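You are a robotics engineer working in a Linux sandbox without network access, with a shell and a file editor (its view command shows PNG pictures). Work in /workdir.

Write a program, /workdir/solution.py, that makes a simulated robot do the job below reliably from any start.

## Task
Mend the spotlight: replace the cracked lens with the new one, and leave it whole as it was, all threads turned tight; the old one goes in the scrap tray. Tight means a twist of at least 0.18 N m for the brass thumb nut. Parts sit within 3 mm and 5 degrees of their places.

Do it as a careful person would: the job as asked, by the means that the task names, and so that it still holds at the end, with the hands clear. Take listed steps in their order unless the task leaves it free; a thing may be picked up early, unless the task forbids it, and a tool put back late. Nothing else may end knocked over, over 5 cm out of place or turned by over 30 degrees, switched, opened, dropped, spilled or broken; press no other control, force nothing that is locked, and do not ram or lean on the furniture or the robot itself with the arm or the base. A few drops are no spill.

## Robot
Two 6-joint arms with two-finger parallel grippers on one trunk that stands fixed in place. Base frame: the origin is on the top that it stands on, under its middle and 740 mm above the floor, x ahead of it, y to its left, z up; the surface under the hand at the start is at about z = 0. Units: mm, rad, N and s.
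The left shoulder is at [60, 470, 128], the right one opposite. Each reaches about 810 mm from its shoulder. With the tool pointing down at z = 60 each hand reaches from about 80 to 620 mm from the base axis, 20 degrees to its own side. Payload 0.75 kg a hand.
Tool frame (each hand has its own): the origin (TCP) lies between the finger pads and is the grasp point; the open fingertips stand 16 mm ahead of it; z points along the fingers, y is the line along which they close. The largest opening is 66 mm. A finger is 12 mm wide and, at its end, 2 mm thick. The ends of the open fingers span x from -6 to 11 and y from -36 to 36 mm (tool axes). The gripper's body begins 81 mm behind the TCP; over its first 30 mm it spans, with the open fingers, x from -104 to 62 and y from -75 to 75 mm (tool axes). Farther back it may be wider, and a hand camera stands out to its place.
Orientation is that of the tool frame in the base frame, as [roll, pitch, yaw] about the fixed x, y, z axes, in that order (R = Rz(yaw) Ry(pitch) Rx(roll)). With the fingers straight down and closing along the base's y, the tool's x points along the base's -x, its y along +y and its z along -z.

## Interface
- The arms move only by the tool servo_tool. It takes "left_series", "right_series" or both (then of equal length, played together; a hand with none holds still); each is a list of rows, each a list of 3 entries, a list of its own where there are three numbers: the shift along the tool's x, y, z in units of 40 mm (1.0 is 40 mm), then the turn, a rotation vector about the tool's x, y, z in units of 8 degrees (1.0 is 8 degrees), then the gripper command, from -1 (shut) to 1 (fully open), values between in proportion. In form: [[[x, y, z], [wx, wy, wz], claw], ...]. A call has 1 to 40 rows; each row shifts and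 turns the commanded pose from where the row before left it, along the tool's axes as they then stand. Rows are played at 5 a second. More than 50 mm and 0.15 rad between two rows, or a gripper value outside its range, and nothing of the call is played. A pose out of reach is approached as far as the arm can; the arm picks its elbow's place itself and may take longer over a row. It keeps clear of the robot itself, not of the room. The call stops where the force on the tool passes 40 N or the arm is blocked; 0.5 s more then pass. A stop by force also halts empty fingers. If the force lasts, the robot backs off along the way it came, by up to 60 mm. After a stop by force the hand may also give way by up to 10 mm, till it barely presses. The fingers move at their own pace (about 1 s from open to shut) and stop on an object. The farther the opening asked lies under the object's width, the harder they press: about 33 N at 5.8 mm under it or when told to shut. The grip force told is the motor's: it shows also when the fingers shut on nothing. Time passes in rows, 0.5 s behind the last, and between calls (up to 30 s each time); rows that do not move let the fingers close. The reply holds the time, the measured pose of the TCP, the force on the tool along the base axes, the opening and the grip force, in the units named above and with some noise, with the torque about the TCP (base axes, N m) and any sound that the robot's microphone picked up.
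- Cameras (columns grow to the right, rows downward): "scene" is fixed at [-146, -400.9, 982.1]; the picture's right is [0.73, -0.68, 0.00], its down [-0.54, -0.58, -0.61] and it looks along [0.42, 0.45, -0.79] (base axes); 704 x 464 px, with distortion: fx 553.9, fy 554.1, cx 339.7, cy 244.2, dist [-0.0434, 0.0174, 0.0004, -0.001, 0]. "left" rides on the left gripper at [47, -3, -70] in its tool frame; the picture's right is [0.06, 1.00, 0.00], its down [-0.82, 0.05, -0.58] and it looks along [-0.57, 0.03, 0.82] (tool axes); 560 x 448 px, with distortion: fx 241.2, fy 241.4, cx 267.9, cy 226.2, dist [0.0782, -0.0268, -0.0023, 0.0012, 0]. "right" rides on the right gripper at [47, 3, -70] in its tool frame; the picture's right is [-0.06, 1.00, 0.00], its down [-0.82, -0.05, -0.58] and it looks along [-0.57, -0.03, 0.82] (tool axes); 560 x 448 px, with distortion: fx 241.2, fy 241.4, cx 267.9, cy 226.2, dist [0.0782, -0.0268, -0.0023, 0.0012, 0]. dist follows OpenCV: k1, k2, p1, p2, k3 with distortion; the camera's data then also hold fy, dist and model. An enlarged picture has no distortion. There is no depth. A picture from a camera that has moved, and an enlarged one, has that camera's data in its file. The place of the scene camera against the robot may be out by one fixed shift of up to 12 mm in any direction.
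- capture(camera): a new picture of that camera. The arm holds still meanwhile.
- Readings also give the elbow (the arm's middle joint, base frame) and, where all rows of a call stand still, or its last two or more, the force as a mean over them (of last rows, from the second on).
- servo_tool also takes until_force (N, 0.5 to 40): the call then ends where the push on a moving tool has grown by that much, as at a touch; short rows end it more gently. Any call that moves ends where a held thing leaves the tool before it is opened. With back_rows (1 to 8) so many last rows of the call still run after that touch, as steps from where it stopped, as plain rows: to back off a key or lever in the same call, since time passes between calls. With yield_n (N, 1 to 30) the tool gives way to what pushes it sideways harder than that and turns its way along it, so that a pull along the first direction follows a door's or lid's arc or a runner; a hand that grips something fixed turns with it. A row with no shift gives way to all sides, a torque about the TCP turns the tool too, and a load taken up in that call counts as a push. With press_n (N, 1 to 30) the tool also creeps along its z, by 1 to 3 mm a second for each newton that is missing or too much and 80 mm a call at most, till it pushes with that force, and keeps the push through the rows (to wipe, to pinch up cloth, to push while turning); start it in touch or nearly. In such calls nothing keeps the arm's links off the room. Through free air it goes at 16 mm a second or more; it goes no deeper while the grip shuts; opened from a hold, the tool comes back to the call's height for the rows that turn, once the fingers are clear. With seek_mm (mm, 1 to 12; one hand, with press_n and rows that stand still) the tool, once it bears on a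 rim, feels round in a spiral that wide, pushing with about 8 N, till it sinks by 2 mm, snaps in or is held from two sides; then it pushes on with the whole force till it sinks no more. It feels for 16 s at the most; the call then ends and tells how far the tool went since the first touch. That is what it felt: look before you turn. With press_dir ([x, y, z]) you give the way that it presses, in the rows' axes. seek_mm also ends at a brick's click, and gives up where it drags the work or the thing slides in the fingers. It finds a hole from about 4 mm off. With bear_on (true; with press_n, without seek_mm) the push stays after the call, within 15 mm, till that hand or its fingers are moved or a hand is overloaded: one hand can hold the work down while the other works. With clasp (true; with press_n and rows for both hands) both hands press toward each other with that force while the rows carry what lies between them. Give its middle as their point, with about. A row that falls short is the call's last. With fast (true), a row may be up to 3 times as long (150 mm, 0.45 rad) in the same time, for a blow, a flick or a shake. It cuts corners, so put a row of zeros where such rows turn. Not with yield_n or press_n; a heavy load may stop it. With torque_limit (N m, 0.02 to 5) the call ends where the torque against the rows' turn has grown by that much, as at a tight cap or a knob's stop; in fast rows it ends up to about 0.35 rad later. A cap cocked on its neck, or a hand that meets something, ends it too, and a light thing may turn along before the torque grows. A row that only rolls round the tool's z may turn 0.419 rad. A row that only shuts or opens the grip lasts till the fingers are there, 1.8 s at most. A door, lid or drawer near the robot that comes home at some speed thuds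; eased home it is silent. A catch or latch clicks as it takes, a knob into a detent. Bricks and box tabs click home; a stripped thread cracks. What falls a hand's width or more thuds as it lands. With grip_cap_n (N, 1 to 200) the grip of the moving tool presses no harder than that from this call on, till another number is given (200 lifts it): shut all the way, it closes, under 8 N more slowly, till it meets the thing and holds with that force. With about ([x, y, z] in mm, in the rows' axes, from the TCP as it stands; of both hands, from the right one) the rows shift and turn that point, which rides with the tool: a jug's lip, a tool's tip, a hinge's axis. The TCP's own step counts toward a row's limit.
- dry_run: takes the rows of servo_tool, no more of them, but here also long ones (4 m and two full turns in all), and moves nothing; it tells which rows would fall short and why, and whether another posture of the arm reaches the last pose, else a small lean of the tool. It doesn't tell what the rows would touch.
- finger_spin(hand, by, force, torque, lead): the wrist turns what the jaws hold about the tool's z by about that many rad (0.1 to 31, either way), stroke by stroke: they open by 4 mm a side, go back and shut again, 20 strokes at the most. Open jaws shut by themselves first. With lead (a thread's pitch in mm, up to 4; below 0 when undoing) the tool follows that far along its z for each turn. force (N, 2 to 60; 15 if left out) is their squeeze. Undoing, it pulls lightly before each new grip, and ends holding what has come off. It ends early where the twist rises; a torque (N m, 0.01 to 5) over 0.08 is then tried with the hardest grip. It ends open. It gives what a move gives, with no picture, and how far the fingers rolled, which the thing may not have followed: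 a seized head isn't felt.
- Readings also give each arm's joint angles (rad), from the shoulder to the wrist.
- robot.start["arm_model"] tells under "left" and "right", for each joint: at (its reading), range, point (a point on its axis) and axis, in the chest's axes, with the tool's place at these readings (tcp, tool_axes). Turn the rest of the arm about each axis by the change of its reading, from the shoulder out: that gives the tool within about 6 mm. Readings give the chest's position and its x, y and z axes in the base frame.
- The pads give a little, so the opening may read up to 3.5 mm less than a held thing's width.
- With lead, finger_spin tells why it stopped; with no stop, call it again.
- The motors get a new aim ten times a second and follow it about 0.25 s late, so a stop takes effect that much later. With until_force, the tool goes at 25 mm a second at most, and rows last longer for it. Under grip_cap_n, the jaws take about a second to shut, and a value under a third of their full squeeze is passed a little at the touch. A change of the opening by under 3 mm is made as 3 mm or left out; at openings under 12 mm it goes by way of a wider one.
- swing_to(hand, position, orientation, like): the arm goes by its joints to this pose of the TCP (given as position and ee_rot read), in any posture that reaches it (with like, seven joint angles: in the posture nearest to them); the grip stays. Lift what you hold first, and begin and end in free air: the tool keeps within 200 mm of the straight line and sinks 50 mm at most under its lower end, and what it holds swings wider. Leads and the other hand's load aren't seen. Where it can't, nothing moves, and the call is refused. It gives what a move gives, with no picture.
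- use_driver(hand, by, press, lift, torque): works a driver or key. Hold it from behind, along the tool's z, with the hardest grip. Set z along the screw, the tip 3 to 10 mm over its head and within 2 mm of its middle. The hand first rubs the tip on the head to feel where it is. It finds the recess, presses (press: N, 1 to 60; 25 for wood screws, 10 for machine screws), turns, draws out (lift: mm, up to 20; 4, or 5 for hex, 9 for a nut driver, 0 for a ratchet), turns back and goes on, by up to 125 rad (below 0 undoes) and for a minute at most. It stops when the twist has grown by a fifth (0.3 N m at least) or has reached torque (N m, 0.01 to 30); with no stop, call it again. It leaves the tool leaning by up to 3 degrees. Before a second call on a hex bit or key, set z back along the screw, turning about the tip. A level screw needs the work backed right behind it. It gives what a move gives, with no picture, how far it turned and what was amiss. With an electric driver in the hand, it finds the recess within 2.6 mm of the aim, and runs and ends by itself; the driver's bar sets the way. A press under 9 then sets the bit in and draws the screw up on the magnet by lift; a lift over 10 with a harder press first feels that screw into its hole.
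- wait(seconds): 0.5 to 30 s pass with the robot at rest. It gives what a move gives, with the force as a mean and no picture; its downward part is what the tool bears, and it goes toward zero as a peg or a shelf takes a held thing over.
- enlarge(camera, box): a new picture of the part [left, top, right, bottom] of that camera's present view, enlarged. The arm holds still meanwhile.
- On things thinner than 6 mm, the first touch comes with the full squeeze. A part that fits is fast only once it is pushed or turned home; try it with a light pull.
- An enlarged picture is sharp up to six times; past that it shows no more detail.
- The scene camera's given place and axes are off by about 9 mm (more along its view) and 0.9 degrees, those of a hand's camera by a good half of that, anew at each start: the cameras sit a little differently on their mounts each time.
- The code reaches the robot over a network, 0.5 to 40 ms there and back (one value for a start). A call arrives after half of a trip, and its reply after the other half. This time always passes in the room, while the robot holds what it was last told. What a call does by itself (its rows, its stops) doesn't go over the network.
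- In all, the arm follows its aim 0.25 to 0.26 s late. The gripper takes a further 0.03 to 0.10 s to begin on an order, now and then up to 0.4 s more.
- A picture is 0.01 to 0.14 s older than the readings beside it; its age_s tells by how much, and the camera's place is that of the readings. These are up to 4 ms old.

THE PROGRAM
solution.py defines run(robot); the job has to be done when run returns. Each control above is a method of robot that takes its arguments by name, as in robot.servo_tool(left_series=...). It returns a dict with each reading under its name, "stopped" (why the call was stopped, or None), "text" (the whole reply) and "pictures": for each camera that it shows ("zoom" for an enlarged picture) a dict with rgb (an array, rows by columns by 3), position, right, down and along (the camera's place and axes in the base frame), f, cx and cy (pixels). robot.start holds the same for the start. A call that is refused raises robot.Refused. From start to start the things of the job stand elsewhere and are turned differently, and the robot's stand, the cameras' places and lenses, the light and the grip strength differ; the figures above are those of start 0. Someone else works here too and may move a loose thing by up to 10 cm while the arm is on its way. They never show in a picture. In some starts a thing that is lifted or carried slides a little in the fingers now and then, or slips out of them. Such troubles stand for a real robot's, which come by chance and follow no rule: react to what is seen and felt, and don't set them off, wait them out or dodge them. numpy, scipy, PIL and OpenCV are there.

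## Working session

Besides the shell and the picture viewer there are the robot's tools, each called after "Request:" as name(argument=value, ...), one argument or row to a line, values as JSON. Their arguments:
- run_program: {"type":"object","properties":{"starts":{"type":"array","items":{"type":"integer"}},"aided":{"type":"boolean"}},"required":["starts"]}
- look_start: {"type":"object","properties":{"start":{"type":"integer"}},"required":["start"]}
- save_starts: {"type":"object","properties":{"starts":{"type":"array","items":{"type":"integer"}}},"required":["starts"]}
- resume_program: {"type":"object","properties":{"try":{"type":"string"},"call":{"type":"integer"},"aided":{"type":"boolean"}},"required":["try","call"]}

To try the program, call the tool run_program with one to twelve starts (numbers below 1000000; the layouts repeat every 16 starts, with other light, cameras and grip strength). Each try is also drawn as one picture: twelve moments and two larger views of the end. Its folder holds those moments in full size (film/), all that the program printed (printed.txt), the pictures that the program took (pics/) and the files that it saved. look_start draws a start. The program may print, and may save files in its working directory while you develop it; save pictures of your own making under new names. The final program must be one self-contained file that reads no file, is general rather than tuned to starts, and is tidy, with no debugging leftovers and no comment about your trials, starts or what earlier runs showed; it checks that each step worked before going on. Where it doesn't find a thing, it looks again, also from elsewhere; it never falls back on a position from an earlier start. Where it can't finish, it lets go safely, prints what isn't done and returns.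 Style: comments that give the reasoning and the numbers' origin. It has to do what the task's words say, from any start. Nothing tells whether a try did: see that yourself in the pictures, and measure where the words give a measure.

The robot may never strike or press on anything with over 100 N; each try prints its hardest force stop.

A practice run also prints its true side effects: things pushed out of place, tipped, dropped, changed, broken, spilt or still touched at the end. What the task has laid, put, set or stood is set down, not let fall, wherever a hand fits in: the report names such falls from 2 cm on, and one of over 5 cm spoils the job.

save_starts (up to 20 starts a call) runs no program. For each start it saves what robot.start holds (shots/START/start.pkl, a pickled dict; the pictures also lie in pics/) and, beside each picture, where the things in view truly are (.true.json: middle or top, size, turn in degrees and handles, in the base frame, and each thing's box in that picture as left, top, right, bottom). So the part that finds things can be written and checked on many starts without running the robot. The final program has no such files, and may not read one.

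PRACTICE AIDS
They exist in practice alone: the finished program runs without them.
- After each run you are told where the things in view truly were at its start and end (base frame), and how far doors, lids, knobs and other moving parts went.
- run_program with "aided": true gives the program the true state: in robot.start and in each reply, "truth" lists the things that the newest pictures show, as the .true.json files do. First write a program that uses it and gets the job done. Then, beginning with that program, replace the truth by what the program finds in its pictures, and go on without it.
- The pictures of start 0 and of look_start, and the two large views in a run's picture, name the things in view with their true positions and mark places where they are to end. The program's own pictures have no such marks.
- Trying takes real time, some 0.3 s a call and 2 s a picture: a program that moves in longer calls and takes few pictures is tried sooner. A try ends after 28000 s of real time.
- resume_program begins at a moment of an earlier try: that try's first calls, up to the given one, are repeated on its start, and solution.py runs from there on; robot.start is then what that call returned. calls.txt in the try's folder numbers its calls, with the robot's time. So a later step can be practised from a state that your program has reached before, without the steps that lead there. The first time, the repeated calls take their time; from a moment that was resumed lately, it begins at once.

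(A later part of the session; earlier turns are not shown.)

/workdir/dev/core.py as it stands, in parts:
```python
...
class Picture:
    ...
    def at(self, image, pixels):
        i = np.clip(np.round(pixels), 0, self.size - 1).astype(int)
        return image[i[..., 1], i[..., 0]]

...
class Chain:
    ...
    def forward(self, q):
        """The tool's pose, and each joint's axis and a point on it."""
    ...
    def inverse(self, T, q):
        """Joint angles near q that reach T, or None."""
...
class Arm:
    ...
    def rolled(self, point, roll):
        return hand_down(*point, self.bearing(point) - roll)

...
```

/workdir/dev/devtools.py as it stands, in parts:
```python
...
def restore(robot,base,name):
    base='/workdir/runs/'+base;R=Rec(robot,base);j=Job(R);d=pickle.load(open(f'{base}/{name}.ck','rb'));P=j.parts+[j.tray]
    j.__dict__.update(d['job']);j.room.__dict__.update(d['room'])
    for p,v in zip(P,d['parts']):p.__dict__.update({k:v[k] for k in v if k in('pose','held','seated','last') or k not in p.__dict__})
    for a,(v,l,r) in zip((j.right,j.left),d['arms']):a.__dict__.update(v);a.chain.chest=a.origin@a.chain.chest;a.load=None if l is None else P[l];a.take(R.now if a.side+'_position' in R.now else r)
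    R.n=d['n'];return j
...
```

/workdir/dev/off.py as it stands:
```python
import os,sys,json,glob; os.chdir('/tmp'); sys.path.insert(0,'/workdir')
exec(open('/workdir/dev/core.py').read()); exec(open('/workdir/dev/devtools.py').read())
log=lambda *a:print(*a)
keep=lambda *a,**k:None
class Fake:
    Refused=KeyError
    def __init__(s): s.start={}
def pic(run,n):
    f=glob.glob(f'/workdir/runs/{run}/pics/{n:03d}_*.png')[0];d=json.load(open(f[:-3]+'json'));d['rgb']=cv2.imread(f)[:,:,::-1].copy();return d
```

Request:
run_program(
  starts=[84,85,86,87,88,89,90,91,92,93,94,95],
  aided=true,
)

```text
start 84: the program ran to its end; ended at 824 s after 521 calls; force stops 0; side effects: none; picture: runs/034_start84/film.png
truly, at the start (base frame, mm): new lens middle [168.0, 29.0, 9.0], turned 120.0 degrees; lens retainer middle [290.0, -80.0, 137.0], turned -90.0 degrees; light shade middle [290.0, -80.0, 174.0], turned -90.0 degrees; brass thumb nut middle [290.0, -20.0, 160.0], turned -90.0 degrees; brass thumb nut middle [290.0, -140.0, 160.0], turned -90.0 degrees; cracked lens middle [290.0, -80.0, 134.0], turned -90.0 degrees; scrap tray top [386.0, -383.0, 4.0], turned -103.0 degrees; leaflet middle [497.0, 292.0, 133.0], turned -110.0 degrees; stopwatch middle [160.0, 340.0, 9.0], turned -78.0 degrees; scrap tray middle [386.0, -383.0, 15.0], turned -103.0 degrees
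truly, at the end (base frame, mm): new lens middle [290.0, -81.0, 134.0], turned 0.0 degrees; lens retainer middle [290.0, -79.0, 137.0], turned -89.0 degrees; light shade middle [289.0, -80.0, 174.0], turned -90.0 degrees; brass thumb nut middle [290.0, -20.0, 161.0], turned 103.0 degrees; brass thumb nut middle [290.0, -140.0, 161.0], turned 124.0 degrees; cracked lens middle [383.0, -383.0, 13.0], turned -74.0 degrees; scrap tray top [386.0, -383.0, 4.0], turned -103.0 degrees; leaflet middle [497.0, 292.0, 133.0], turned -110.0 degrees; stopwatch middle [160.0, 340.0, 9.0], turned -78.0 degrees; scrap tray middle [386.0, -383.0, 15.0], turned -103.0 degrees
Trying again: the shade has left the fingers.
The spotlight is mended.

start 85: the program ran to its end; ended at 1019 s after 661 calls; force stops 0; side effects: none; picture: runs/034_start85/film.png
truly, at the start (base frame, mm): new lens middle [246.0, -220.0, 9.0], turned -28.0 degrees; lens retainer middle [290.0, -80.0, 137.0], turned -90.0 degrees; light shade middle [290.0, -80.0, 174.0], turned -90.0 degrees; brass thumb nut middle [290.0, -20.0, 160.0], turned -90.0 degrees; brass thumb nut middle [290.0, -140.0, 160.0], turned -90.0 degrees; cracked lens middle [290.0, -80.0, 134.0], turned -90.0 degrees; scrap tray top [490.0, -336.0, 4.0], turned -87.0 degrees; leaflet middle [449.0, 315.0, 133.0], turned -89.0 degrees; stopwatch middle [160.0, 340.0, 9.0], turned -78.0 degrees; scrap tray middle [490.0, -336.0, 15.0], turned -87.0 degrees
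truly, at the end (base frame, mm): new lens middle [290.0, -79.0, 134.0], turned 168.0 degrees; lens retainer middle [289.0, -79.0, 137.0], turned -90.0 degrees; light shade middle [290.0, -80.0, 174.0], turned -90.0 degrees; brass thumb nut middle [290.0, -20.0, 161.0], turned 121.0 degrees; brass thumb nut middle [290.0, -140.0, 161.0], turned 119.0 degrees; cracked lens middle [488.0, -331.0, 13.0], turned -45.0 degrees; scrap tray top [490.0, -336.0, 4.0], turned -87.0 degrees; leaflet middle [449.0, 315.0, 133.0], turned -89.0 degrees; stopwatch middle [160.0, 340.0, 9.0], turned -78.0 degrees; scrap tray middle [490.0, -336.0, 15.0], turned -87.0 degrees
Trying again: the right nut has left the fingers.
Trying again: the right nut has left the fingers.
Trying again: the retainer has left the fingers.
The spotlight is mended.

start 86: the program ran to its end; ended at 687 s after 449 calls; force stops 0; side effects: spot lens old was dropped, not set down; picture: runs/034_start86/film.png
truly, at the start (base frame, mm): new lens middle [175.0, -58.0, 9.0], turned 95.0 degrees; lens retainer middle [290.0, -80.0, 137.0], turned -90.0 degrees; light shade middle [290.0, -80.0, 174.0], turned -90.0 degrees; brass thumb nut middle [290.0, -20.0, 160.0], turned -90.0 degrees; brass thumb nut middle [290.0, -140.0, 160.0], turned -90.0 degrees; cracked lens middle [290.0, -80.0, 134.0], turned -90.0 degrees; scrap tray top [377.0, -350.0, 4.0], turned -95.0 degrees; scrap tray middle [377.0, -350.0, 15.0], turned -95.0 degrees; stopwatch middle [160.0, 340.0, 9.0], turned -78.0 degrees
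truly, at the end (base frame, mm): new lens middle [175.0, -58.0, 9.0], turned 95.0 degrees; lens retainer middle [261.0, -488.0, 12.0], turned -159.0 degrees; light shade middle [93.0, -196.0, 26.0], turned -14.0 degrees; brass thumb nut middle [199.0, -331.0, 9.0], turned 170.0 degrees; brass thumb nut middle [197.0, -271.0, 9.0], turned 164.0 degrees; cracked lens middle [343.0, -386.0, 13.0], turned -142.0 degrees; scrap tray top [374.0, -348.0, 4.0], turned -95.0 degrees; scrap tray middle [374.0, -348.0, 15.0], turned -95.0 degrees; stopwatch middle [160.0, 340.0, 9.0], turned -78.0 degrees
Trying again: the cracked lens has left the fingers.
Trying again: the cracked lens has left the fingers.
Trying again: the retainer has left the fingers.
Trying again: neither hand can get at the cracked lens.
Trying again: neither hand can get at the cracked lens.
Trying again: neither hand can get at the cracked lens.
Trying again: neither hand can get at the cracked lens.
Trying again: neither hand can get at the cracked lens.
Trying again: neither hand can get at the cracked lens.
Trying again: neither hand can get at the cracked lens.
Stopped: neither hand can get at the cracked lens. Not done: put the cracked lens in the scrap tray; put the new lens in its place; put the retainer in its place; put the shade in its place; put the right nut on and tighten it; put the left nut on and tighten it

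start 87: the program ran to its end; ended at 895 s after 576 calls; force stops 0; side effects: none; picture: runs/034_start87/film.png
truly, at the start (base frame, mm): new lens middle [168.0, -59.0, 9.0], turned 176.0 degrees; lens retainer middle [290.0, -80.0, 137.0], turned -90.0 degrees; light shade middle [290.0, -80.0, 174.0], turned -90.0 degrees; brass thumb nut middle [290.0, -20.0, 160.0], turned -90.0 degrees; brass thumb nut middle [290.0, -140.0, 160.0], turned -90.0 degrees; cracked lens middle [290.0, -80.0, 134.0], turned -90.0 degrees; scrap tray top [303.0, -338.0, 4.0], turned -119.0 degrees; scrap tray middle [303.0, -338.0, 15.0], turned -119.0 degrees; stopwatch middle [160.0, 340.0, 9.0], turned -78.0 degrees; leaflet middle [482.0, 243.0, 133.0], turned -94.0 degrees
truly, at the end (base frame, mm): new lens middle [290.0, -81.0, 134.0], turned 12.0 degrees; lens retainer middle [291.0, -79.0, 137.0], turned -90.0 degrees; light shade middle [289.0, -80.0, 174.0], turned -90.0 degrees; brass thumb nut middle [290.0, -20.0, 161.0], turned 134.0 degrees; brass thumb nut middle [290.0, -140.0, 161.0], turned 74.0 degrees; cracked lens middle [302.0, -338.0, 13.0], turned -61.0 degrees; scrap tray top [303.0, -338.0, 4.0], turned -119.0 degrees; scrap tray middle [303.0, -338.0, 15.0], turned -119.0 degrees; stopwatch middle [160.0, 340.0, 9.0], turned -78.0 degrees; leaflet middle [482.0, 243.0, 133.0], turned -94.0 degrees
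Trying again: the cracked lens has left the fingers.
Trying again: the new lens has left the fingers.
The spotlight is mended.

start 88: the program ran to its end; ended at 1422 s after 899 calls; force stops 0; side effects: none; picture: runs/034_start88/film.png
truly, at the start (base frame, mm): new lens middle [286.0, 87.0, 9.0], turned -161.0 degrees; lens retainer middle [290.0, -80.0, 137.0], turned -90.0 degrees; light shade middle [290.0, -80.0, 174.0], turned -90.0 degrees; brass thumb nut middle [290.0, -20.0, 160.0], turned -90.0 degrees; brass thumb nut middle [290.0, -140.0, 160.0], turned -90.0 degrees; cracked lens middle [290.0, -80.0, 134.0], turned -90.0 degrees; scrap tray top [387.0, -330.0, 4.0], turned -74.0 degrees; scrap tray middle [387.0, -330.0, 15.0], turned -74.0 degrees; stopwatch middle [160.0, 340.0, 9.0], turned -78.0 degrees; leaflet middle [564.0, 208.0, 133.0], turned -96.0 degrees
truly, at the end (base frame, mm): new lens middle [291.0, -80.0, 134.0], turned 63.0 degrees; lens retainer middle [290.0, -81.0, 137.0], turned -89.0 degrees; light shade middle [290.0, -79.0, 174.0], turned -91.0 degrees; brass thumb nut middle [267.0, -29.0, 164.0], turned 76.0 degrees; brass thumb nut middle [290.0, -140.0, 161.0], turned 2.0 degrees; cracked lens middle [387.0, -332.0, 13.0], turned -45.0 degrees; scrap tray top [387.0, -330.0, 4.0], turned -74.0 degrees; scrap tray middle [387.0, -330.0, 15.0], turned -74.0 degrees; stopwatch middle [160.0, 340.0, 9.0], turned -78.0 degrees
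Trying again: the right nut has left the fingers.
Trying again: the right nut is not where it was.
Trying again: the right nut is not where it was.
Trying again: the retainer is not where it was.
Trying again: the left nut has left the fingers.
Trying again: neither hand can get at the left nut.
Trying again: neither hand can get at the left nut.
Trying again: neither hand can get at the left nut.
Trying again: neither hand can get at the left nut.
Trying again: neither hand can get at the left nut.
Trying again: the left nut is not where it was.
Trying again: the left nut lies the other way up.
Trying again: the left nut is not where it was.
Trying again: the left nut is not where it was.
Stopped: the left nut is not where it was. Not done: put the left nut on and tighten it

start 89: the program ran to its end; ended at 829 s after 521 calls; force stops 0; side effects: none; picture: runs/034_start89/film.png
truly, at the start (base frame, mm): new lens middle [398.0, -106.0, 9.0], turned 155.0 degrees; lens retainer middle [290.0, -80.0, 137.0], turned -90.0 degrees; light shade middle [290.0, -80.0, 174.0], turned -90.0 degrees; brass thumb nut middle [290.0, -20.0, 160.0], turned -90.0 degrees; brass thumb nut middle [290.0, -140.0, 160.0], turned -90.0 degrees; cracked lens middle [290.0, -80.0, 134.0], turned -90.0 degrees; scrap tray top [489.0, -314.0, 4.0], turned -87.0 degrees; stopwatch middle [160.0, 340.0, 9.0], turned -78.0 degrees; scrap tray middle [489.0, -314.0, 15.0], turned -87.0 degrees; leaflet middle [520.0, 222.0, 133.0], turned -74.0 degrees
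truly, at the end (base frame, mm): new lens middle [290.0, -80.0, 134.0], turned 140.0 degrees; lens retainer middle [291.0, -79.0, 137.0], turned -90.0 degrees; light shade middle [290.0, -79.0, 174.0], turned -90.0 degrees; brass thumb nut middle [290.0, -20.0, 161.0], turned 122.0 degrees; brass thumb nut middle [290.0, -140.0, 161.0], turned 118.0 degrees; cracked lens middle [487.0, -317.0, 13.0], turned 60.0 degrees; scrap tray top [489.0, -314.0, 4.0], turned -87.0 degrees; stopwatch middle [160.0, 340.0, 9.0], turned -78.0 degrees; scrap tray middle [489.0, -314.0, 15.0], turned -87.0 degrees; leaflet middle [520.0, 222.0, 133.0], turned -74.0 degrees
Trying again: the shade has left the fingers.
The spotlight is mended.

start 90: the program ran to its end; ended at 592 s after 353 calls; force stops 0; side effects: none; picture: runs/034_start90/film.png
truly, at the start (base frame, mm): new lens middle [432.0, 71.0, 9.0], turned -49.0 degrees; lens retainer middle [290.0, -80.0, 137.0], turned -90.0 degrees; light shade middle [290.0, -80.0, 174.0], turned -90.0 degrees; brass thumb nut middle [290.0, -20.0, 160.0], turned -90.0 degrees; brass thumb nut middle [290.0, -140.0, 160.0], turned -90.0 degrees; cracked lens middle [290.0, -80.0, 134.0], turned -90.0 degrees; scrap tray top [461.0, -279.0, 4.0], turned -67.0 degrees; stopwatch middle [160.0, 340.0, 9.0], turned -78.0 degrees; scrap tray middle [461.0, -279.0, 15.0], turned -67.0 degrees
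truly, at the end (base frame, mm): new lens middle [199.0, 33.0, 9.0], turned 32.0 degrees; lens retainer middle [290.0, -80.0, 137.0], turned -90.0 degrees; light shade middle [289.0, -81.0, 174.0], turned -90.0 degrees; brass thumb nut middle [217.0, -12.0, 9.0], turned 87.0 degrees; brass thumb nut middle [214.0, -262.0, 9.0], turned 148.0 degrees; cracked lens middle [290.0, -80.0, 134.0], turned -90.0 degrees; scrap tray top [461.0, -279.0, 4.0], turned -67.0 degrees; stopwatch middle [160.0, 340.0, 9.0], turned -78.0 degrees; scrap tray middle [461.0, -279.0, 15.0], turned -67.0 degrees
Trying again: the new lens has left the fingers.
Trying again: the left nut has left the fingers.
Trying again: the left nut is not where it was.
Trying again: the left nut is not where it was.
Trying again: the left nut is not where it was.
Trying again: the left nut is not where it was.
Trying again: the left nut is not where it was.
Trying again: the left nut is not where it was.
Trying again: the left nut is not where it was.
Trying again: the left nut is not where it was.
Trying again: the left nut is not where it was.
Stopped: the left nut is not where it was. Not done: take the left nut off; take the shade off; take the retainer off; put the cracked lens in the scrap tray; put the new lens in its place; put the retainer in its place; put the shade in its place; put the right nut on and tighten it; put the left nut on and tighten it

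start 91: the program ran to its end; ended at 1070 s after 736 calls; force stops 0; side effects: none; picture: runs/034_start91/film.png
truly, at the start (base frame, mm): new lens middle [288.0, 76.0, 9.0], turned 167.0 degrees; lens retainer middle [290.0, -80.0, 137.0], turned -90.0 degrees; light shade middle [290.0, -80.0, 174.0], turned -90.0 degrees; brass thumb nut middle [290.0, -20.0, 160.0], turned -90.0 degrees; brass thumb nut middle [290.0, -140.0, 160.0], turned -90.0 degrees; cracked lens middle [290.0, -80.0, 134.0], turned -90.0 degrees; scrap tray top [320.0, -293.0, 4.0], turned -98.0 degrees; scrap tray middle [320.0, -293.0, 15.0], turned -98.0 degrees; leaflet middle [542.0, 238.0, 133.0], turned -85.0 degrees
truly, at the end (base frame, mm): new lens middle [290.0, -81.0, 134.0], turned -89.0 degrees; lens retainer middle [218.0, -439.0, 12.0], turned -61.0 degrees; light shade middle [87.0, -190.0, 26.0], turned -17.0 degrees; brass thumb nut middle [184.0, -326.0, 9.0], turned 156.0 degrees; brass thumb nut middle [204.0, -273.0, 9.0], turned 147.0 degrees; cracked lens middle [320.0, -293.0, 13.0], turned -61.0 degrees; scrap tray top [320.0, -293.0, 4.0], turned -98.0 degrees; leaflet middle [542.0, 238.0, 133.0], turned -85.0 degrees; scrap tray middle [320.0, -293.0, 15.0], turned -98.0 degrees
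Trying again: the retainer has left the fingers.
Trying again: the retainer is not where it was.
Trying again: the retainer finds no footing there.
Trying again: the retainer has left the fingers.
Trying again: the retainer has slid in the fingers.
Trying again: the retainer has left the fingers.
Trying again: something keeps the fingers off the retainer.
Trying again: something keeps the fingers off the retainer.
Trying again: something keeps the fingers off the retainer.
Trying again: something keeps the fingers off the retainer.
Trying again: something keeps the fingers off the retainer.
Trying again: something keeps the fingers off the retainer.
Trying again: something keeps the fingers off the retainer.
Trying again: something keeps the fingers off the retainer.
Stopped: something keeps the fingers off the retainer. Not done: put the retainer in its place; put the shade in its place; put the right nut on and tighten it; put the left nut on and tighten it

start 92: the program ran to its end; ended at 1083 s after 721 calls; force stops 0; side effects: none; picture: runs/034_start92/film.png
truly, at the start (base frame, mm): new lens middle [342.0, 68.0, 9.0], turned -11.0 degrees; lens retainer middle [290.0, -80.0, 137.0], turned -90.0 degrees; light shade middle [290.0, -80.0, 174.0], turned -90.0 degrees; brass thumb nut middle [290.0, -20.0, 160.0], turned -90.0 degrees; brass thumb nut middle [290.0, -140.0, 160.0], turned -90.0 degrees; cracked lens middle [290.0, -80.0, 134.0], turned -90.0 degrees; scrap tray top [411.0, -340.0, 4.0], turned -72.0 degrees; scrap tray middle [411.0, -340.0, 15.0], turned -72.0 degrees; stopwatch middle [160.0, 340.0, 9.0], turned -78.0 degrees
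truly, at the end (base frame, mm): new lens middle [290.0, -80.0, 134.0], turned 48.0 degrees; lens retainer middle [290.0, -79.0, 137.0], turned -90.0 degrees; light shade middle [290.0, -79.0, 174.0], turned -90.0 degrees; brass thumb nut middle [290.0, -20.0, 161.0], turned 60.0 degrees; brass thumb nut middle [290.0, -140.0, 161.0], turned 78.0 degrees; cracked lens middle [411.0, -341.0, 13.0], turned -45.0 degrees; scrap tray top [411.0, -340.0, 4.0], turned -72.0 degrees; scrap tray middle [411.0, -340.0, 15.0], turned -72.0 degrees; stopwatch middle [160.0, 340.0, 9.0], turned -78.0 degrees
Trying again: the left nut has left the fingers.
Trying again: the left nut has left the fingers.
Trying again: something keeps the fingers off the left nut.
The spotlight is mended.

start 93: the program ran to its end; ended at 694 s after 423 calls; force stops 0; side effects: spot nut on the floor; picture: runs/034_start93/film.png
truly, at the start (base frame, mm): new lens middle [238.0, 46.0, 9.0], turned -156.0 degrees; lens retainer middle [290.0, -80.0, 137.0], turned -90.0 degrees; light shade middle [290.0, -80.0, 174.0], turned -90.0 degrees; brass thumb nut middle [290.0, -20.0, 160.0], turned -90.0 degrees; brass thumb nut middle [290.0, -140.0, 160.0], turned -90.0 degrees; cracked lens middle [290.0, -80.0, 134.0], turned -90.0 degrees; scrap tray top [355.0, -311.0, 4.0], turned -123.0 degrees; scrap tray middle [355.0, -311.0, 15.0], turned -123.0 degrees; leaflet middle [508.0, 306.0, 133.0], turned -89.0 degrees; stopwatch middle [160.0, 340.0, 9.0], turned -78.0 degrees
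truly, at the end (base frame, mm): new lens middle [153.0, -215.0, 9.0], turned 159.0 degrees; lens retainer middle [290.0, -80.0, 137.0], turned -90.0 degrees; light shade middle [289.0, -81.0, 174.0], turned -90.0 degrees; brass thumb nut middle [213.0, -263.0, 9.0], turned 148.0 degrees; cracked lens middle [290.0, -80.0, 134.0], turned -90.0 degrees; scrap tray top [355.0, -311.0, 4.0], turned -123.0 degrees; scrap tray middle [355.0, -311.0, 15.0], turned -123.0 degrees; leaflet middle [508.0, 306.0, 133.0], turned -89.0 degrees; stopwatch middle [160.0, 340.0, 9.0], turned -78.0 degrees
Trying again: the left nut has left the fingers.
Trying again: the left nut is not where it was.
Trying again: something keeps the fingers off the new lens.
Trying again: neither hand can get at the left nut.
Trying again: neither hand can get at the left nut.
Trying again: neither hand can get at the left nut.
Trying again: neither hand can get at the left nut.
Trying again: neither hand can get at the left nut.
Trying again: neither hand can get at the left nut.
Trying again: neither hand can get at the left nut.
Stopped: neither hand can get at the left nut. Not done: take the left nut off; take the shade off; take the retainer off; put the cracked lens in the scrap tray; put the new lens in its place; put the retainer in its place; put the shade in its place; put the right nut on and tighten it; put the left nut on and tighten it

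start 94: the program ran to its end; ended at 1144 s after 758 calls; force stops 0; side effects: none; picture: runs/034_start94/film.png
truly, at the start (base frame, mm): new lens middle [191.0, -4.0, 9.0], turned 142.0 degrees; lens retainer middle [290.0, -80.0, 137.0], turned -90.0 degrees; light shade middle [290.0, -80.0, 174.0], turned -90.0 degrees; brass thumb nut middle [290.0, -20.0, 160.0], turned -90.0 degrees; brass thumb nut middle [290.0, -140.0, 160.0], turned -90.0 degrees; cracked lens middle [290.0, -80.0, 134.0], turned -90.0 degrees; scrap tray top [462.0, -258.0, 4.0], turned -108.0 degrees; stopwatch middle [160.0, 340.0, 9.0], turned -78.0 degrees; scrap tray middle [462.0, -258.0, 15.0], turned -108.0 degrees; leaflet middle [517.0, 152.0, 133.0], turned -86.0 degrees
truly, at the end (base frame, mm): new lens middle [291.0, -80.0, 134.0], turned 8.0 degrees; lens retainer middle [289.0, -80.0, 137.0], turned -90.0 degrees; light shade middle [291.0, -79.0, 174.0], turned -90.0 degrees; brass thumb nut middle [290.0, -20.0, 161.0], turned 15.0 degrees; brass thumb nut middle [290.0, -140.0, 161.0], turned -104.0 degrees; cracked lens middle [463.0, -260.0, 13.0], turned -76.0 degrees; scrap tray top [462.0, -258.0, 4.0], turned -108.0 degrees; stopwatch middle [160.0, 340.0, 9.0], turned -78.0 degrees; scrap tray middle [462.0, -258.0, 15.0], turned -108.0 degrees; leaflet middle [517.0, 152.0, 133.0], turned -86.0 degrees
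Trying again: the right nut has left the fingers.
Trying again: the left nut has left the fingers.
Trying again: the left nut is not where it was.
Trying again: neither hand can get at the left nut.
Trying again: neither hand can get at the left nut.
Trying again: neither hand can get at the left nut.
Trying again: the retainer has left the fingers.
Trying again: the cracked lens has left the fingers.
Trying again: the retainer has left the fingers.
The spotlight is mended.

start 95: the program ran to its end; ended at 1066 s after 687 calls; force stops 0; side effects: none; picture: runs/034_start95/film.png
truly, at the start (base frame, mm): new lens middle [374.0, 43.0, 9.0], turned -86.0 degrees; lens retainer middle [290.0, -80.0, 137.0], turned -90.0 degrees; light shade middle [290.0, -80.0, 174.0], turned -90.0 degrees; brass thumb nut middle [290.0, -20.0, 160.0], turned -90.0 degrees; brass thumb nut middle [290.0, -140.0, 160.0], turned -90.0 degrees; cracked lens middle [290.0, -80.0, 134.0], turned -90.0 degrees; scrap tray top [250.0, -302.0, 4.0], turned -123.0 degrees; scrap tray middle [250.0, -302.0, 15.0], turned -123.0 degrees; stopwatch middle [160.0, 340.0, 9.0], turned -78.0 degrees; leaflet middle [547.0, 313.0, 133.0], turned -91.0 degrees
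truly, at the end (base frame, mm): new lens middle [290.0, -81.0, 134.0], turned 50.0 degrees; lens retainer middle [290.0, -81.0, 137.0], turned -89.0 degrees; light shade middle [290.0, -79.0, 174.0], turned -89.0 degrees; brass thumb nut middle [290.0, -20.0, 161.0], turned 108.0 degrees; brass thumb nut middle [290.0, -140.0, 161.0], turned -142.0 degrees; cracked lens middle [226.0, -354.0, 13.0], turned -169.0 degrees; scrap tray top [227.0, -353.0, 4.0], turned -119.0 degrees; stopwatch middle [160.0, 340.0, 9.0], turned -78.0 degrees; scrap tray middle [227.0, -353.0, 15.0], turned -119.0 degrees; leaflet middle [547.0, 313.0, 133.0], turned -91.0 degrees
Trying again: the retainer has left the fingers.
Trying again: the cracked lens has left the fingers.
Trying again: the right nut has left the fingers.
The spotlight is mended.
```

```bash
cd /workdir/dev; for s in 86 88 90; do ./ld 034_start$s 190; done
```

```text
== 034_start86
205 # servo_tool {} time: 353.8 | stopped in row 7 (right hand): the held thing left the tool; the commanded pose is now the measured one
205 MISHAP the cracked lens has left the fingers
213  id cracked lens n28 0.89/91 off[-5.9, 0.3] 2nd 0.89@0 at [298, -85, 134] tilt 0 k22
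232 DROP cracked lens from [  65.55 -220.36  185.79] -> [([45.0, -301.0, 13.0], -142.0, 180)]
233 MISHAP the cracked lens has left the fingers
244  id cracked lens n25 0.88/223 off[0.1, 0.1] 2nd 0.25@90 at [347, -391, 13] tilt 0 k26
244  id cracked lens n324 0.56/223 off[-6.1, 11.7] 2nd 0.55@162 at [347, -392, 10] tilt 174 k27
252  id cracked lens n25 0.9/221 off[-0.0, 0.4] 2nd 0.23@90 at [347, -390, 13] tilt 0 k28
252 move retainer right cost 0.2 room 26 tilt 0 lean [9.64 2.66]
278 move retainer right cost 0.2 room 27 tilt 0 lean [-9.67 -2.53]
303 move retainer right cost 0.2 room 28 tilt 0 lean [-9.67 -2.57]
328 move retainer right cost 0.2 room 27 tilt 0 lean [-9.67 -2.56]
353 move retainer right cost 0.2 room 28 tilt 0 lean [-9.65 -2.61]
370 DROP retainer from [ -52.51 -400.89   94.  ] -> [([-37.0, -403.0, 12.0], -159.0, 0)]
371 MISHAP the retainer has left the fingers
376 move cracked lens right cost 105.0 room -2 tilt 0 lean [ 8.92 -4.71]
376 MISHAP neither hand can get at the cracked lens
387  id cracked lens n25 0.91/220 off[-0.0, 0.2] 2nd 0.21@90 at [347, -390, 13] tilt 0 k44
387 move cracked lens right cost 105.0 room -2 tilt 0 lean [ 8.82 -4.85]
387 MISHAP neither hand can get at the cracked lens
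442 TROUBLE neither hand can get at the cracked lens
== 034_start88
44 move new lens right cost 2.7 room 13 tilt 0 lean [  0. -30.]
112 DROP right nut from [-38.56 -72.29 216.  ] -> [([-4.0, 65.0, 160.0], -90.0, 0), ([-223.0, -136.0, 9.0], 174.0, 180)]
113 MISHAP the right nut has left the fingers
121  id right nut n55 0.25/88 off[-2.8, 5.4] 2nd 0.25@50 at [367, -16, 168] tilt 56 k14
124  id right nut n55 0.72/67 off[-11.6, 2.2] 2nd 0.36@50 at [223, -164, 155] tilt 2 k16
124 move right nut right cost 7.0 room 30 tilt 178 lean [ 26.86 -27.61]
129 MISHAP the right nut is not where it was
136  id right nut n55 0.38/88 off[-1.8, 3.8] 2nd 0.34@50 at [389, -34, 163] tilt 86 k19
139  id right nut n55 0.69/67 off[-11.6, 4.1] 2nd 0.36@90 at [220, -164, 155] tilt 4 k21
139 move right nut right cost 7.0 room 22 tilt 176 lean [-31.82 -34.55]
143 MISHAP the right nut is not where it was
538 DROP right nut from [  0.46 -59.06 160.19] -> [([-4.0, -55.0, 166.0], -8.0, 0)]
605 DROP left nut from [ -0.99  60.94 163.24] -> [([-27.0, 56.0, 164.0], 76.0, 90), ([-4.0, -55.0, 161.0], 2.0, 0)]
606 MISHAP the left nut has left the fingers
614  id left nut n55 0.38/71 off[0.3, 6.9] 2nd 0.2@50 at [379, 36, 168] tilt 7 k83
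617  id left nut n55 0.58/50 off[5.2, 0.0] 2nd 0.31@90 at [265, -30, 170] tilt 90 k85
617 move left nut right cost 107.1 room 0 tilt 90 lean [ 10.24 -55.37]
617 MISHAP neither hand can get at the left nut
624  id left nut n55 0.51/68 off[1.2, 8.2] 2nd 0.25@50 at [391, -3, 169] tilt 8 k87
627  id left nut n55 0.34/45 off[1.1, 2.7] 2nd 0.32@90 at [265, -36, 168] tilt 3 k89
633  id left nut n50 0.46/28 off[-0.2, 0.4] 2nd 0.29@90 at [294, 70, 13] tilt 90 k91
633  id left nut n324 0.35/37 off[5.0, 1.7] 2nd 0.34@144 at [303, 75, 20] tilt 37 k92
644  id left nut n50 0.31/81 off[0.7, 1.4] 2nd 0.31@90 at [315, -7, 13] tilt 91 k93
644  id left nut n324 0.32/81 off[1.1, 1.1] 2nd 0.31@90 at [312, -7, 18] tilt 91 k94
649  id left nut n50 0.22/20 off[-0.2, 0.7] 2nd 0.21@50 at [274, 36, 13] tilt 89 k95
649  id left nut n324 0.23/21 off[1.4, 1.6] 2nd 0.23@18 at [274, 36, 15] tilt 19 k96
651  id left nut n50 0.27/89 off[0.3, 0.3] 2nd 0.26@50 at [473, 178, 12] tilt 50 k97
656  id left nut n50 0.25/80 off[-0.3, 5.1] 2nd 0.25@0 at [263, -13, 13] tilt 95 k98
656  id left nut n324 0.32/50 off[-5.1, 4.8] 2nd 0.31@90 at [266, -9, 9] tilt 16 k99
658  id left nut n50 0.55/52 off[0.1, 1.3] 2nd 0.4@50 at [541, 49, 11] tilt 49 k100
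660  id left nut n50 0.36/52 off[1.5, 2.5] 2nd 0.36@90 at [388, -327, 18] tilt 89 k101
668  id left nut n50 0.0/0 off[0.0, 0.0] 2nd 0.0@50 at [269, 18, 8] tilt 0 k102
668  id left nut n324 0.0/0 off[0.0, 0.0] 2nd 0.0@18 at [270, 16, 14] tilt 18 k103
670  id left nut n50 0.4/68 off[-1.6, 1.4] 2nd 0.39@50 at [526, 61, 10] tilt 49 k104
675  id left nut n50 0.28/80 off[0.3, 0.3] 2nd 0.23@50 at [307, -183, 12] tilt 50 k105
675  id left nut n324 0.62/54 off[0.8, 6.7] 2nd 0.53@54 at [316, -146, 17] tilt 61 k106
675 move left nut right cost 129.4 room -119 tilt 61 lean [-5.59 41.22]
675 MISHAP neither hand can get at the left nut
890 TROUBLE the left nut is not where it was
== 034_start90
43 move new lens left cost 1.6 room 15 tilt 0 lean [ 2.59 -9.66]
85 move new lens left cost 1.4 room 16 tilt 0 lean [ 2.59 -9.66]
103 DROP new lens from [-95.31 113.04 126.96] -> [([-96.0, 111.0, 9.0], 28.0, 0)]
104 MISHAP the new lens has left the fingers
115  id new lens n30 0.35/165 off[-1.8, 10.2] 2nd 0.31@90 at [247, -55, 156] tilt 100 k19
118  id new lens n30 0.24/155 off[-1.0, 0.5] 2nd 0.23@90 at [350, -131, 156] tilt 90 k21
125  id new lens n26 0.85/235 off[1.0, 0.2] 2nd 0.83@0 at [204, 28, 10] tilt 180 k23
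216 DROP left nut from [-72.47  -0.51 220.  ] -> [([-78.0, 68.0, 9.0], 87.0, 180), ([-81.0, -182.0, 9.0], 148.0, 0)]
217 MISHAP the left nut has left the fingers
227  id left nut n55 0.8/67 off[-5.7, 1.4] 2nd 0.55@50 at [230, -41, 161] tilt 1 k28
227 move left nut right cost 7.0 room 25 tilt 179 lean [ -9.34 -37.6 ]
231 MISHAP the left nut is not where it was
241  id left nut n55 0.81/67 off[-6.9, 1.7] 2nd 0.48@50 at [232, -41, 160] tilt 2 k31
241 move left nut right cost 7.0 room 22 tilt 178 lean [ -8.82 -38.12]
245 MISHAP the left nut is not where it was
345 TROUBLE the left nut is not where it was
```

```bash
cd /workdir/dev; for s in 91 93 94 95 92; do ./ld 034_start$s 170; done
```

```text
== 034_start91
46 move new lens left cost 0.8 room 19 tilt 0 lean [-8.66  5.  ]
88 move new lens left cost 0.8 room 19 tilt 0 lean [-8.66  5.  ]
254 DROP retainer from [ -1.62  -2.72 187.23] -> [([-114.0, -110.0, 14.0], -98.0, 174)]
255 MISHAP the retainer has left the fingers
265  id retainer n98 0.33/137 off[0.9, 3.2] 2nd 0.14@24 at [279, -69, 153] tilt 9 k29
268  id retainer n322 0.26/185 off[1.3, 1.8] 2nd 0.25@0 at [288, -105, 179] tilt 2 k31
274  id retainer n108 0.2/259 off[-0.4, 4.2] 2nd 0.15@90 at [187, -126, 74] tilt 94 k33
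274  id retainer n2304 0.65/124 off[-4.6, 22.2] 2nd 0.65@162 at [179, -180, 15] tilt 5 k34
274 move retainer right cost 3.6 room 5 tilt 5 lean [9.18 4.06]
278 MISHAP the retainer is not where it was
291  id retainer n108 0.64/306 off[-1.3, 5.8] 2nd 0.44@90 at [180, -180, 13] tilt 174 k37
291 move retainer right cost 17.3 room 0 tilt 174 lean [40.17 -0.1 ]
313 MISHAP the retainer finds no footing there
327 DROP retainer from [  35.6  -395.98   34.74] -> []
333 move retainer right cost 7.2 room 32 tilt 180 lean [ 38.57 -10.59]
350 DROP retainer from [ -41.25 -360.87  111.53] -> [([-0.0, -358.0, 12.0], -22.0, 180)]
351 MISHAP the retainer has left the fingers
363  id retainer n108 0.92/263 off[1.2, 0.7] 2nd 0.91@180 at [300, -424, 13] tilt 179 k45
363 move retainer right cost 10.6 room 24 tilt 179 lean [-3.05 -9.56]
388 move retainer right cost 7.2 room 32 tilt 180 lean [34.76 19.8 ]
414 move retainer right cost 2.0 room 32 tilt 90 lean [-38.57  10.59]
521 MISHAP the retainer has slid in the fingers
556 DROP retainer from [ -53.4  -368.43  112.14] -> [([-73.0, -365.0, 12.0], -61.0, 0)]
557 MISHAP the retainer has left the fingers
569  id retainer n108 0.83/206 off[-0.4, 0.4] 2nd 0.83@0 at [225, -434, 12] tilt 0 k71
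582 MISHAP something keeps the fingers off the retainer
602 MISHAP something keeps the fingers off the retainer
727 TROUBLE something keeps the fingers off the retainer
== 034_start93
135 DROP left nut from [-51.21 -27.05 228.9 ] -> [([-968.0, 17.0, -728.0], -175.0, 90), ([-66.0, -185.0, 9.0], 148.0, 0)]
136 MISHAP the left nut has left the fingers
143  id left nut n55 0.68/62 off[-3.3, 7.2] 2nd 0.37@0 at [348, -19, 161] tilt 57 k13
143 move left nut left cost 1.5 room 20 tilt 57 lean [-17.12  -0.89]
185 move left nut left cost 1.4 room 20 tilt 57 lean [-27.12  -1.03]
189 MISHAP the left nut is not where it was
200  id left nut n55 0.55/74 off[4.0, 6.7] 2nd 0.3@50 at [365, -24, 168] tilt 57 k23
203  id left nut n55 0.49/62 off[0.3, 13.2] 2nd 0.35@50 at [267, -150, 165] tilt 63 k25
212  id left nut n50 0.53/68 off[-1.1, 1.9] 2nd 0.49@50 at [476, 166, 10] tilt 48 k27
212  id left nut n324 0.56/68 off[-5.4, 8.6] 2nd 0.54@36 at [482, 161, 11] tilt 61 k28
220  id left nut n50 0.38/66 off[-0.7, 9.4] 2nd 0.3@90 at [305, -6, 12] tilt 59 k29
220  id left nut n324 0.57/78 off[-0.6, 5.0] 2nd 0.33@90 at [297, -2, 17] tilt 95 k30
220 move new lens right cost 0.4 room 25 tilt 0 lean [-10.   -17.32]
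235 MISHAP something keeps the fingers off the new lens
242 move new lens right cost 0.4 room 26 tilt 0 lean [-10.06 -17.36]
267 move left nut left cost 110.5 room 0 tilt 85 lean [-34.92  -0.48]
267 MISHAP neither hand can get at the left nut
281  id left nut n50 0.26/68 off[-0.0, 0.4] 2nd 0.25@50 at [307, -1, 8] tilt 0 k37
281  id left nut n324 0.58/77 off[7.6, 2.8] 2nd 0.37@108 at [306, -2, 25] tilt 75 k38
281 move left nut right cost 129.6 room -99 tilt 105 lean [-15.18 -14.94]
281 MISHAP neither hand can get at the left nut
414 TROUBLE neither hand can get at the left nut
== 034_start94
86 DROP right nut from [ -41.59 -120.7   165.58] -> [([6.0, 58.0, 160.0], -90.0, 0), ([33.0, -278.0, 9.0], 153.0, 180)]
87 MISHAP the right nut has left the fingers
95  id right nut n55 0.54/71 off[-5.5, 3.5] 2nd 0.5@50 at [221, -62, 158] tilt 49 k11
98  id right nut n55 0.39/78 off[12.4, 1.6] 2nd 0.29@0 at [329, -22, 176] tilt 50 k13
104  id right nut n50 0.22/68 off[0.7, 0.2] 2nd 0.2@0 at [313, -153, 12] tilt 50 k15
104  id right nut n324 0.35/79 off[2.3, 3.1] 2nd 0.29@72 at [302, -159, 21] tilt 111 k16
106  id right nut n50 0.71/95 off[-1.6, 0.8] 2nd 0.63@0 at [314, -354, 7] tilt 179 k17
106 move right nut right cost 7.3 room 32 tilt 179 lean [-19.93 -33.84]
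134 move right nut right cost 2.0 room 26 tilt 90 lean [-34.8  -19.72]
201 DROP left nut from [-21.82 -71.08 225.53] -> [([-150.0, -140.0, 12.0], 13.0, 90), ([-90.0, -201.0, 9.0], -84.0, 0)]
202 MISHAP the left nut has left the fingers
209  id left nut n55 0.51/71 off[-9.1, 3.2] 2nd 0.5@50 at [220, -60, 154] tilt 49 k26
212  id left nut n55 0.6/54 off[2.0, 10.0] 2nd 0.46@50 at [317, -39, 166] tilt 59 k28
212 move left nut right cost 5.0 room 5 tilt 59 lean [21.17 25.03]
216 MISHAP the left nut is not where it was
223  id left nut n55 0.51/72 off[-9.8, 3.9] 2nd 0.48@0 at [220, -60, 154] tilt 49 k31
226  id left nut n55 0.47/49 off[0.1, 9.4] 2nd 0.44@90 at [311, -122, 164] tilt 55 k33
232  id left nut n50 0.46/68 off[-1.1, 2.4] 2nd 0.42@50 at [486, 117, 11] tilt 51 k35
232  id left nut n324 0.47/68 off[-13.1, 7.5] 2nd 0.46@54 at [501, 118, 4] tilt 65 k36
237  id left nut n50 0.58/64 off[-2.8, 1.9] 2nd 0.54@50 at [511, -29, 9] tilt 48 k37
237 move left nut right cost 160.2 room -275 tilt 48 lean [  3.93 -28.8 ]
237 MISHAP neither hand can get at the left nut
271  id left nut n50 0.39/77 off[-0.2, 2.1] 2nd 0.27@50 at [297, -177, 12] tilt 52 k39
271  id left nut n324 0.59/55 off[-1.4, 6.7] 2nd 0.58@54 at [307, -139, 15] tilt 61 k40
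271 move left nut right cost 132.9 room -137 tilt 61 lean [ 7.12 31.4 ]
271 MISHAP neither hand can get at the left nut
362 DROP retainer from [ -1.07  -0.53 132.41] -> [([6.0, -2.0, 137.0], -90.0, 0)]
364 # servo_tool {} time: 580.0 | stopped in row 3 (right hand): the held thing left the tool; the commanded pose is now the measured one
364 MISHAP the retainer has left the fingers
372  id retainer n98 0.98/74 off[-0.7, 0.7] 2nd 0.87@17 at [283, -78, 136] tilt 1 k54
423 DROP cracked lens from [ 172.68 -175.37   14.35] -> [([179.0, -180.0, 13.0], -76.0, 0)]
424 MISHAP the cracked lens has left the fingers
435  id cracked lens n25 0.86/235 off[-0.9, 0.4] 2nd 0.27@90 at [453, -255, 12] tilt 0 k62
516 # servo_tool {} time: 770.6 | stopped in row 1 (right hand): the held thing left the tool; the commanded pose is now the measured one
516 MISHAP the retainer has left the fingers
526  id retainer n108 0.85/180 off[-0.7, 0.4] 2nd 0.85@0 at [258, -423, 11] tilt 0 k75
== 034_start95
44 move new lens left cost 0.2 room 23 tilt 0 lean [-9.66  2.59]
86 move new lens left cost 0.2 room 23 tilt 0 lean [-9.66  2.59]
257 DROP retainer from [ -0.7   -0.63 143.46] -> [([-3.0, 7.0, 137.0], -90.0, 0)]
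258 MISHAP the retainer has left the fingers
268  id retainer n98 0.98/131 off[-0.5, 0.5] 2nd 0.86@17 at [291, -89, 137] tilt 0 k29
313 DROP cracked lens from [-19.69 -91.63 186.57] -> [([21.0, -164.0, 9.0], 10.0, 180)]
314 MISHAP the cracked lens has left the fingers
324  id cracked lens n28 0.28/77 off[-4.2, 5.0] 2nd 0.25@90 at [293, -87, 132] tilt 5 k36
327  id cracked lens n28 0.34/74 off[-2.3, 3.9] 2nd 0.29@90 at [294, -88, 133] tilt 4 k38
333  id cracked lens n25 0.83/210 off[-0.1, 0.1] 2nd 0.17@90 at [311, -262, 9] tilt 0 k40
508 DROP right nut from [  0.69 -58.89 180.33] -> [([-133.0, -105.0, 9.0], -172.0, 0), ([-2.0, -51.0, 166.0], 112.0, 0)]
509 MISHAP the right nut has left the fingers
519  id right nut n55 0.68/43 off[0.6, 5.8] 2nd 0.39@50 at [290, -149, 168] tilt 6 k65
519 move right nut right cost 1.8 room 15 tilt 6 lean [-0.04 -5.76]
== 034_start92
47 move new lens left cost 2.2 room 13 tilt 0 lean [-19.32  -5.18]
89 move new lens left cost 1.8 room 15 tilt 0 lean [-19.32  -5.18]
409 DROP shade from [  0.14   0.18 152.96] -> [([3.0, -2.0, 174.0], -90.0, 0)]
512 # servo_tool {} time: 773.2 | stopped in row 5 (right hand): the held thing left the tool; the commanded pose is now the measured one
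512 MISHAP the left nut has left the fingers
525  id left nut n50 0.85/77 off[-0.6, 0.4] 2nd 0.39@0 at [161, -254, 12] tilt 90 k58
525 move left nut right cost 6.0 room 19 tilt 90 lean [-8.57  4.28]
550 move left nut right cost 2.0 room 27 tilt 90 lean [38.73 10.01]
563 # servo_tool {} time: 838.5 | stopped in row 5 (right hand): the held thing left the tool; the commanded pose is now the measured one
563 MISHAP the left nut has left the fingers
```

```bash
cd /workdir/dev; grep -B14 -m1 "MISHAP something keeps" ../runs/034_start91/log.txt | grep -v " pic " | cut -c1-190; grep -B8 -m1 "MISHAP something keeps" ../runs/034_start92/log.txt | grep -v " pic " | cut -c1-190;  grep -B8 -m1 "MISHAP something keeps" ../runs/034_start93/log.txt | grep -v " pic " | cut -c1-190; grep -B14 -m1 "no footing" ../runs/034_start91/log.txt | grep -v " pic " | cut -c1-190; cat ../runs/03[234]*/log.txt | grep -c "at grip"; grep -B7 "  shut " ../runs/034_start91/log.txt | grep -c sink
```

```text
[ 565  868.1] scene fit(0.76 n679) [-9.59  4.23 -4.72]
[ 569  872.1]   identify retainer 108 [(0.83, 206, 0, [-0.4, 0.4]), (0.83, 206, 0, [-0.4, 0.3]), (0.83, 206, 0, [-0.4, 0.3]), (0.64, 213, 90, [-3.1, 6.6])] [ 225.34 -433.51   11.53] 0
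[ 569  872.1]   grip retainer room 16 roll 1.26 lean 0
[ 569  872.1]   grip retainer room 16 roll 1.26 lean 0
[ 570  876.3]   travel right [ 240.78 -442.65  190.39] -> [ 225.92 -433.62  109.9 ] roll 1.26 n 9 top 190 min 26 [32, 32, 32, 30, 26]
[ 573  879.0]   measure retainer 0.87 1 [ 0.65 -0.36 -0.32 -0.03 -0.2  -0.03]
[ 577  883.5]   measure retainer 0.87 1 [ 1.04 -0.07  0.91  0.1  -0.26  0.02]
[ 580  885.7]   at grip [ -0.83  -0.53 -25.72   0.23   0.26   0.4 ]
[ 581  886.4]       sink [ 227.9  -433.45   57.16] 2.4 [ 1.9 -0.5  4. ]
[ 582  887.1]       sink [ 227.83 -433.45   57.14] 4.9 [ 2.  -1.1  6.1]
[ 582  887.1] MISHAP something keeps the fingers off the retainer
[ 584  871.9]   measure left nut 0.88 3 [0.82 0.18 1.13 0.05 0.01 0.04]
[ 584  871.9]   judge [fit(0.87 n77), fit(0.51 n88)]
[ 587  875.3]   at grip [-2.33  6.37 -7.66  0.12 -0.07 -0.12]
[ 588  876.0]       sink [ 201.01 -295.65   26.4 ] 2.4 [ 4.1 -0.6 -1.8]
[ 589  876.7]       sink [ 200.85 -295.66   26.38] 4.8 [ 2.9 -1.  -1.6]
[ 590  877.4]       sink [ 200.77 -295.67   26.32] 7.2 [ 3.7 -0.6 -0.7]
[ 591  878.1]       sink [ 200.69 -295.67   26.31] 9.7 [ 3.4 -1.   0. ]
[ 591  878.1] MISHAP something keeps the fingers off the left nut
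[ 228  393.9]   measure new lens 0.81 3 [ 0.02  0.02  0.16 -0.14 -0.14 -0.  ]
[ 228  393.9]   judge 0.103 -0.02
[ 231  396.8]   at grip [-0.11  0.58 -1.97 -0.13 -0.01  0.08]
[ 232  397.6]       sink [223.66  50.16  23.25] 2.6 [ 1.2  5.4 -0.1]
[ 233  398.3]       sink [224.09  51.13  23.33] 5.2 [0.4 4.2 0.5]
[ 234  399.0]       sink [224.36  52.33  22.99] 7.2 [0.9 8.3 2.4]
[ 235  399.7]       sink [224.43  52.65  22.78] 9.4 [-0.1  4.4  1.3]
[ 235  399.7] MISHAP something keeps the fingers off the new lens
[ 299  507.6]   measure retainer 0.83 1 [ 0.46  1.08  0.43  0.13 -0.02 -0.07]
[ 302  511.0]   at grip [-1.25  0.04  0.2   0.34  0.14 -0.06]
[ 303  512.6]   shut retainer 56.0 [ 189.6  -122.75   26.3 ]
[ 304  514.1]   place for retainer [ 250. -470.   23.] tilt 180 lean [40.15 -0.28] clear 29 cost 248
[ 304  514.1]   travel right [ 185.89 -125.23   54.96] -> [ 250.   -415.81   62.08] roll -2.38 n 42 top 82 min 4 [4, 6, 13, 17, 22, 32, 32, 32, 32, 32, 32, 27, 27, 25, 25, 25, 23, 25, 24, 26
[ 307  521.5]   measure retainer 0.76 1 [-0.93  2.56 -0.24  0.56  0.06 -1.19]
[ 307  521.5]   held [ 38.61   0.85 -34.4 ] tilt 140.4 w 56.0
[ 310  524.5]       sink [ 250.49 -417.81   42.94] 2.4 [1.1 0.2 1.6]
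[ 311  525.1]       sink [ 250.43 -417.8    42.88] 4.8 [ 0.8 -0.3  2.1]
[ 312  525.9]       sink [ 250.35 -417.75   42.81] 7.2 [2.  1.  2.4]
[ 313  526.6]       sink [ 250.28 -417.74   42.8 ] 9.7 [0.1 0.2 2.2]
[ 313  526.6] MISHAP the retainer finds no footing there
327
0
```

```bash
cd /workdir/dev; cat > /tmp/t3.py <<'E'
exec(open('/workdir/dev/off.py').read())
j=restore(Fake(),'034_start91','s11');a=j.right;c=a.chain
print(c.range,c.at,a.shoulder)
for e in(c.range[2]):
    q=c.at.copy();q[2]=e;T,ax,pt=c.forward(q);print(e,np.linalg.norm(pt[4]-pt[1]))
for e in np.arange(2.2,2.7,.1):
    q=c.at.copy();q[2]=e;T,ax,pt=c.forward(q);print(round(e,1),np.linalg.norm(pt[4]-pt[1]).round())
for T in(a.rolled((227.8,-433.4,57.1),1.26),):
    print(c.inverse(T,c.at))
E
python3 /tmp/t3.py; grep -B12 -m1 "MISHAP something keeps" ../runs/034_start92/log.txt | grep "move\|travel" | cut -c1-190; grep "^ *580\|^ *581" ../runs/034_start91/calls.txt | cut -c1-300
```

```text
[[-3.05  3.05]
 [-1.82  1.22]
 [ 0.03  3.11]
 [-3.05  3.05]
 [-1.83  2.2 ]
 [-3.05  3.05]] [ 0.55 -0.11  1.28 -0.    1.99  0.55] [  60.  -470.   128.1]
0.03491 603.8603596496073
3.10669 70.07392084132809
2.2 326.0
2.3 300.0
2.4 274.0
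2.5 246.0
2.6 219.0
[ 0.21 -0.45  2.61  0.    0.98  1.26]
[ 577  858.1]   travel right [ 169.84 -310.91  211.45] -> [ 211.58 -347.18   87.09] roll 0.92 n 36 top 211 min 18 [29, 29, 32, 32, 32, 26, 26, 24, 25, 25, 27, 31, 32, 32, 28, 23, 18, 18]
580 885.7 s servo_tool
581 886.4 s servo_tool
```

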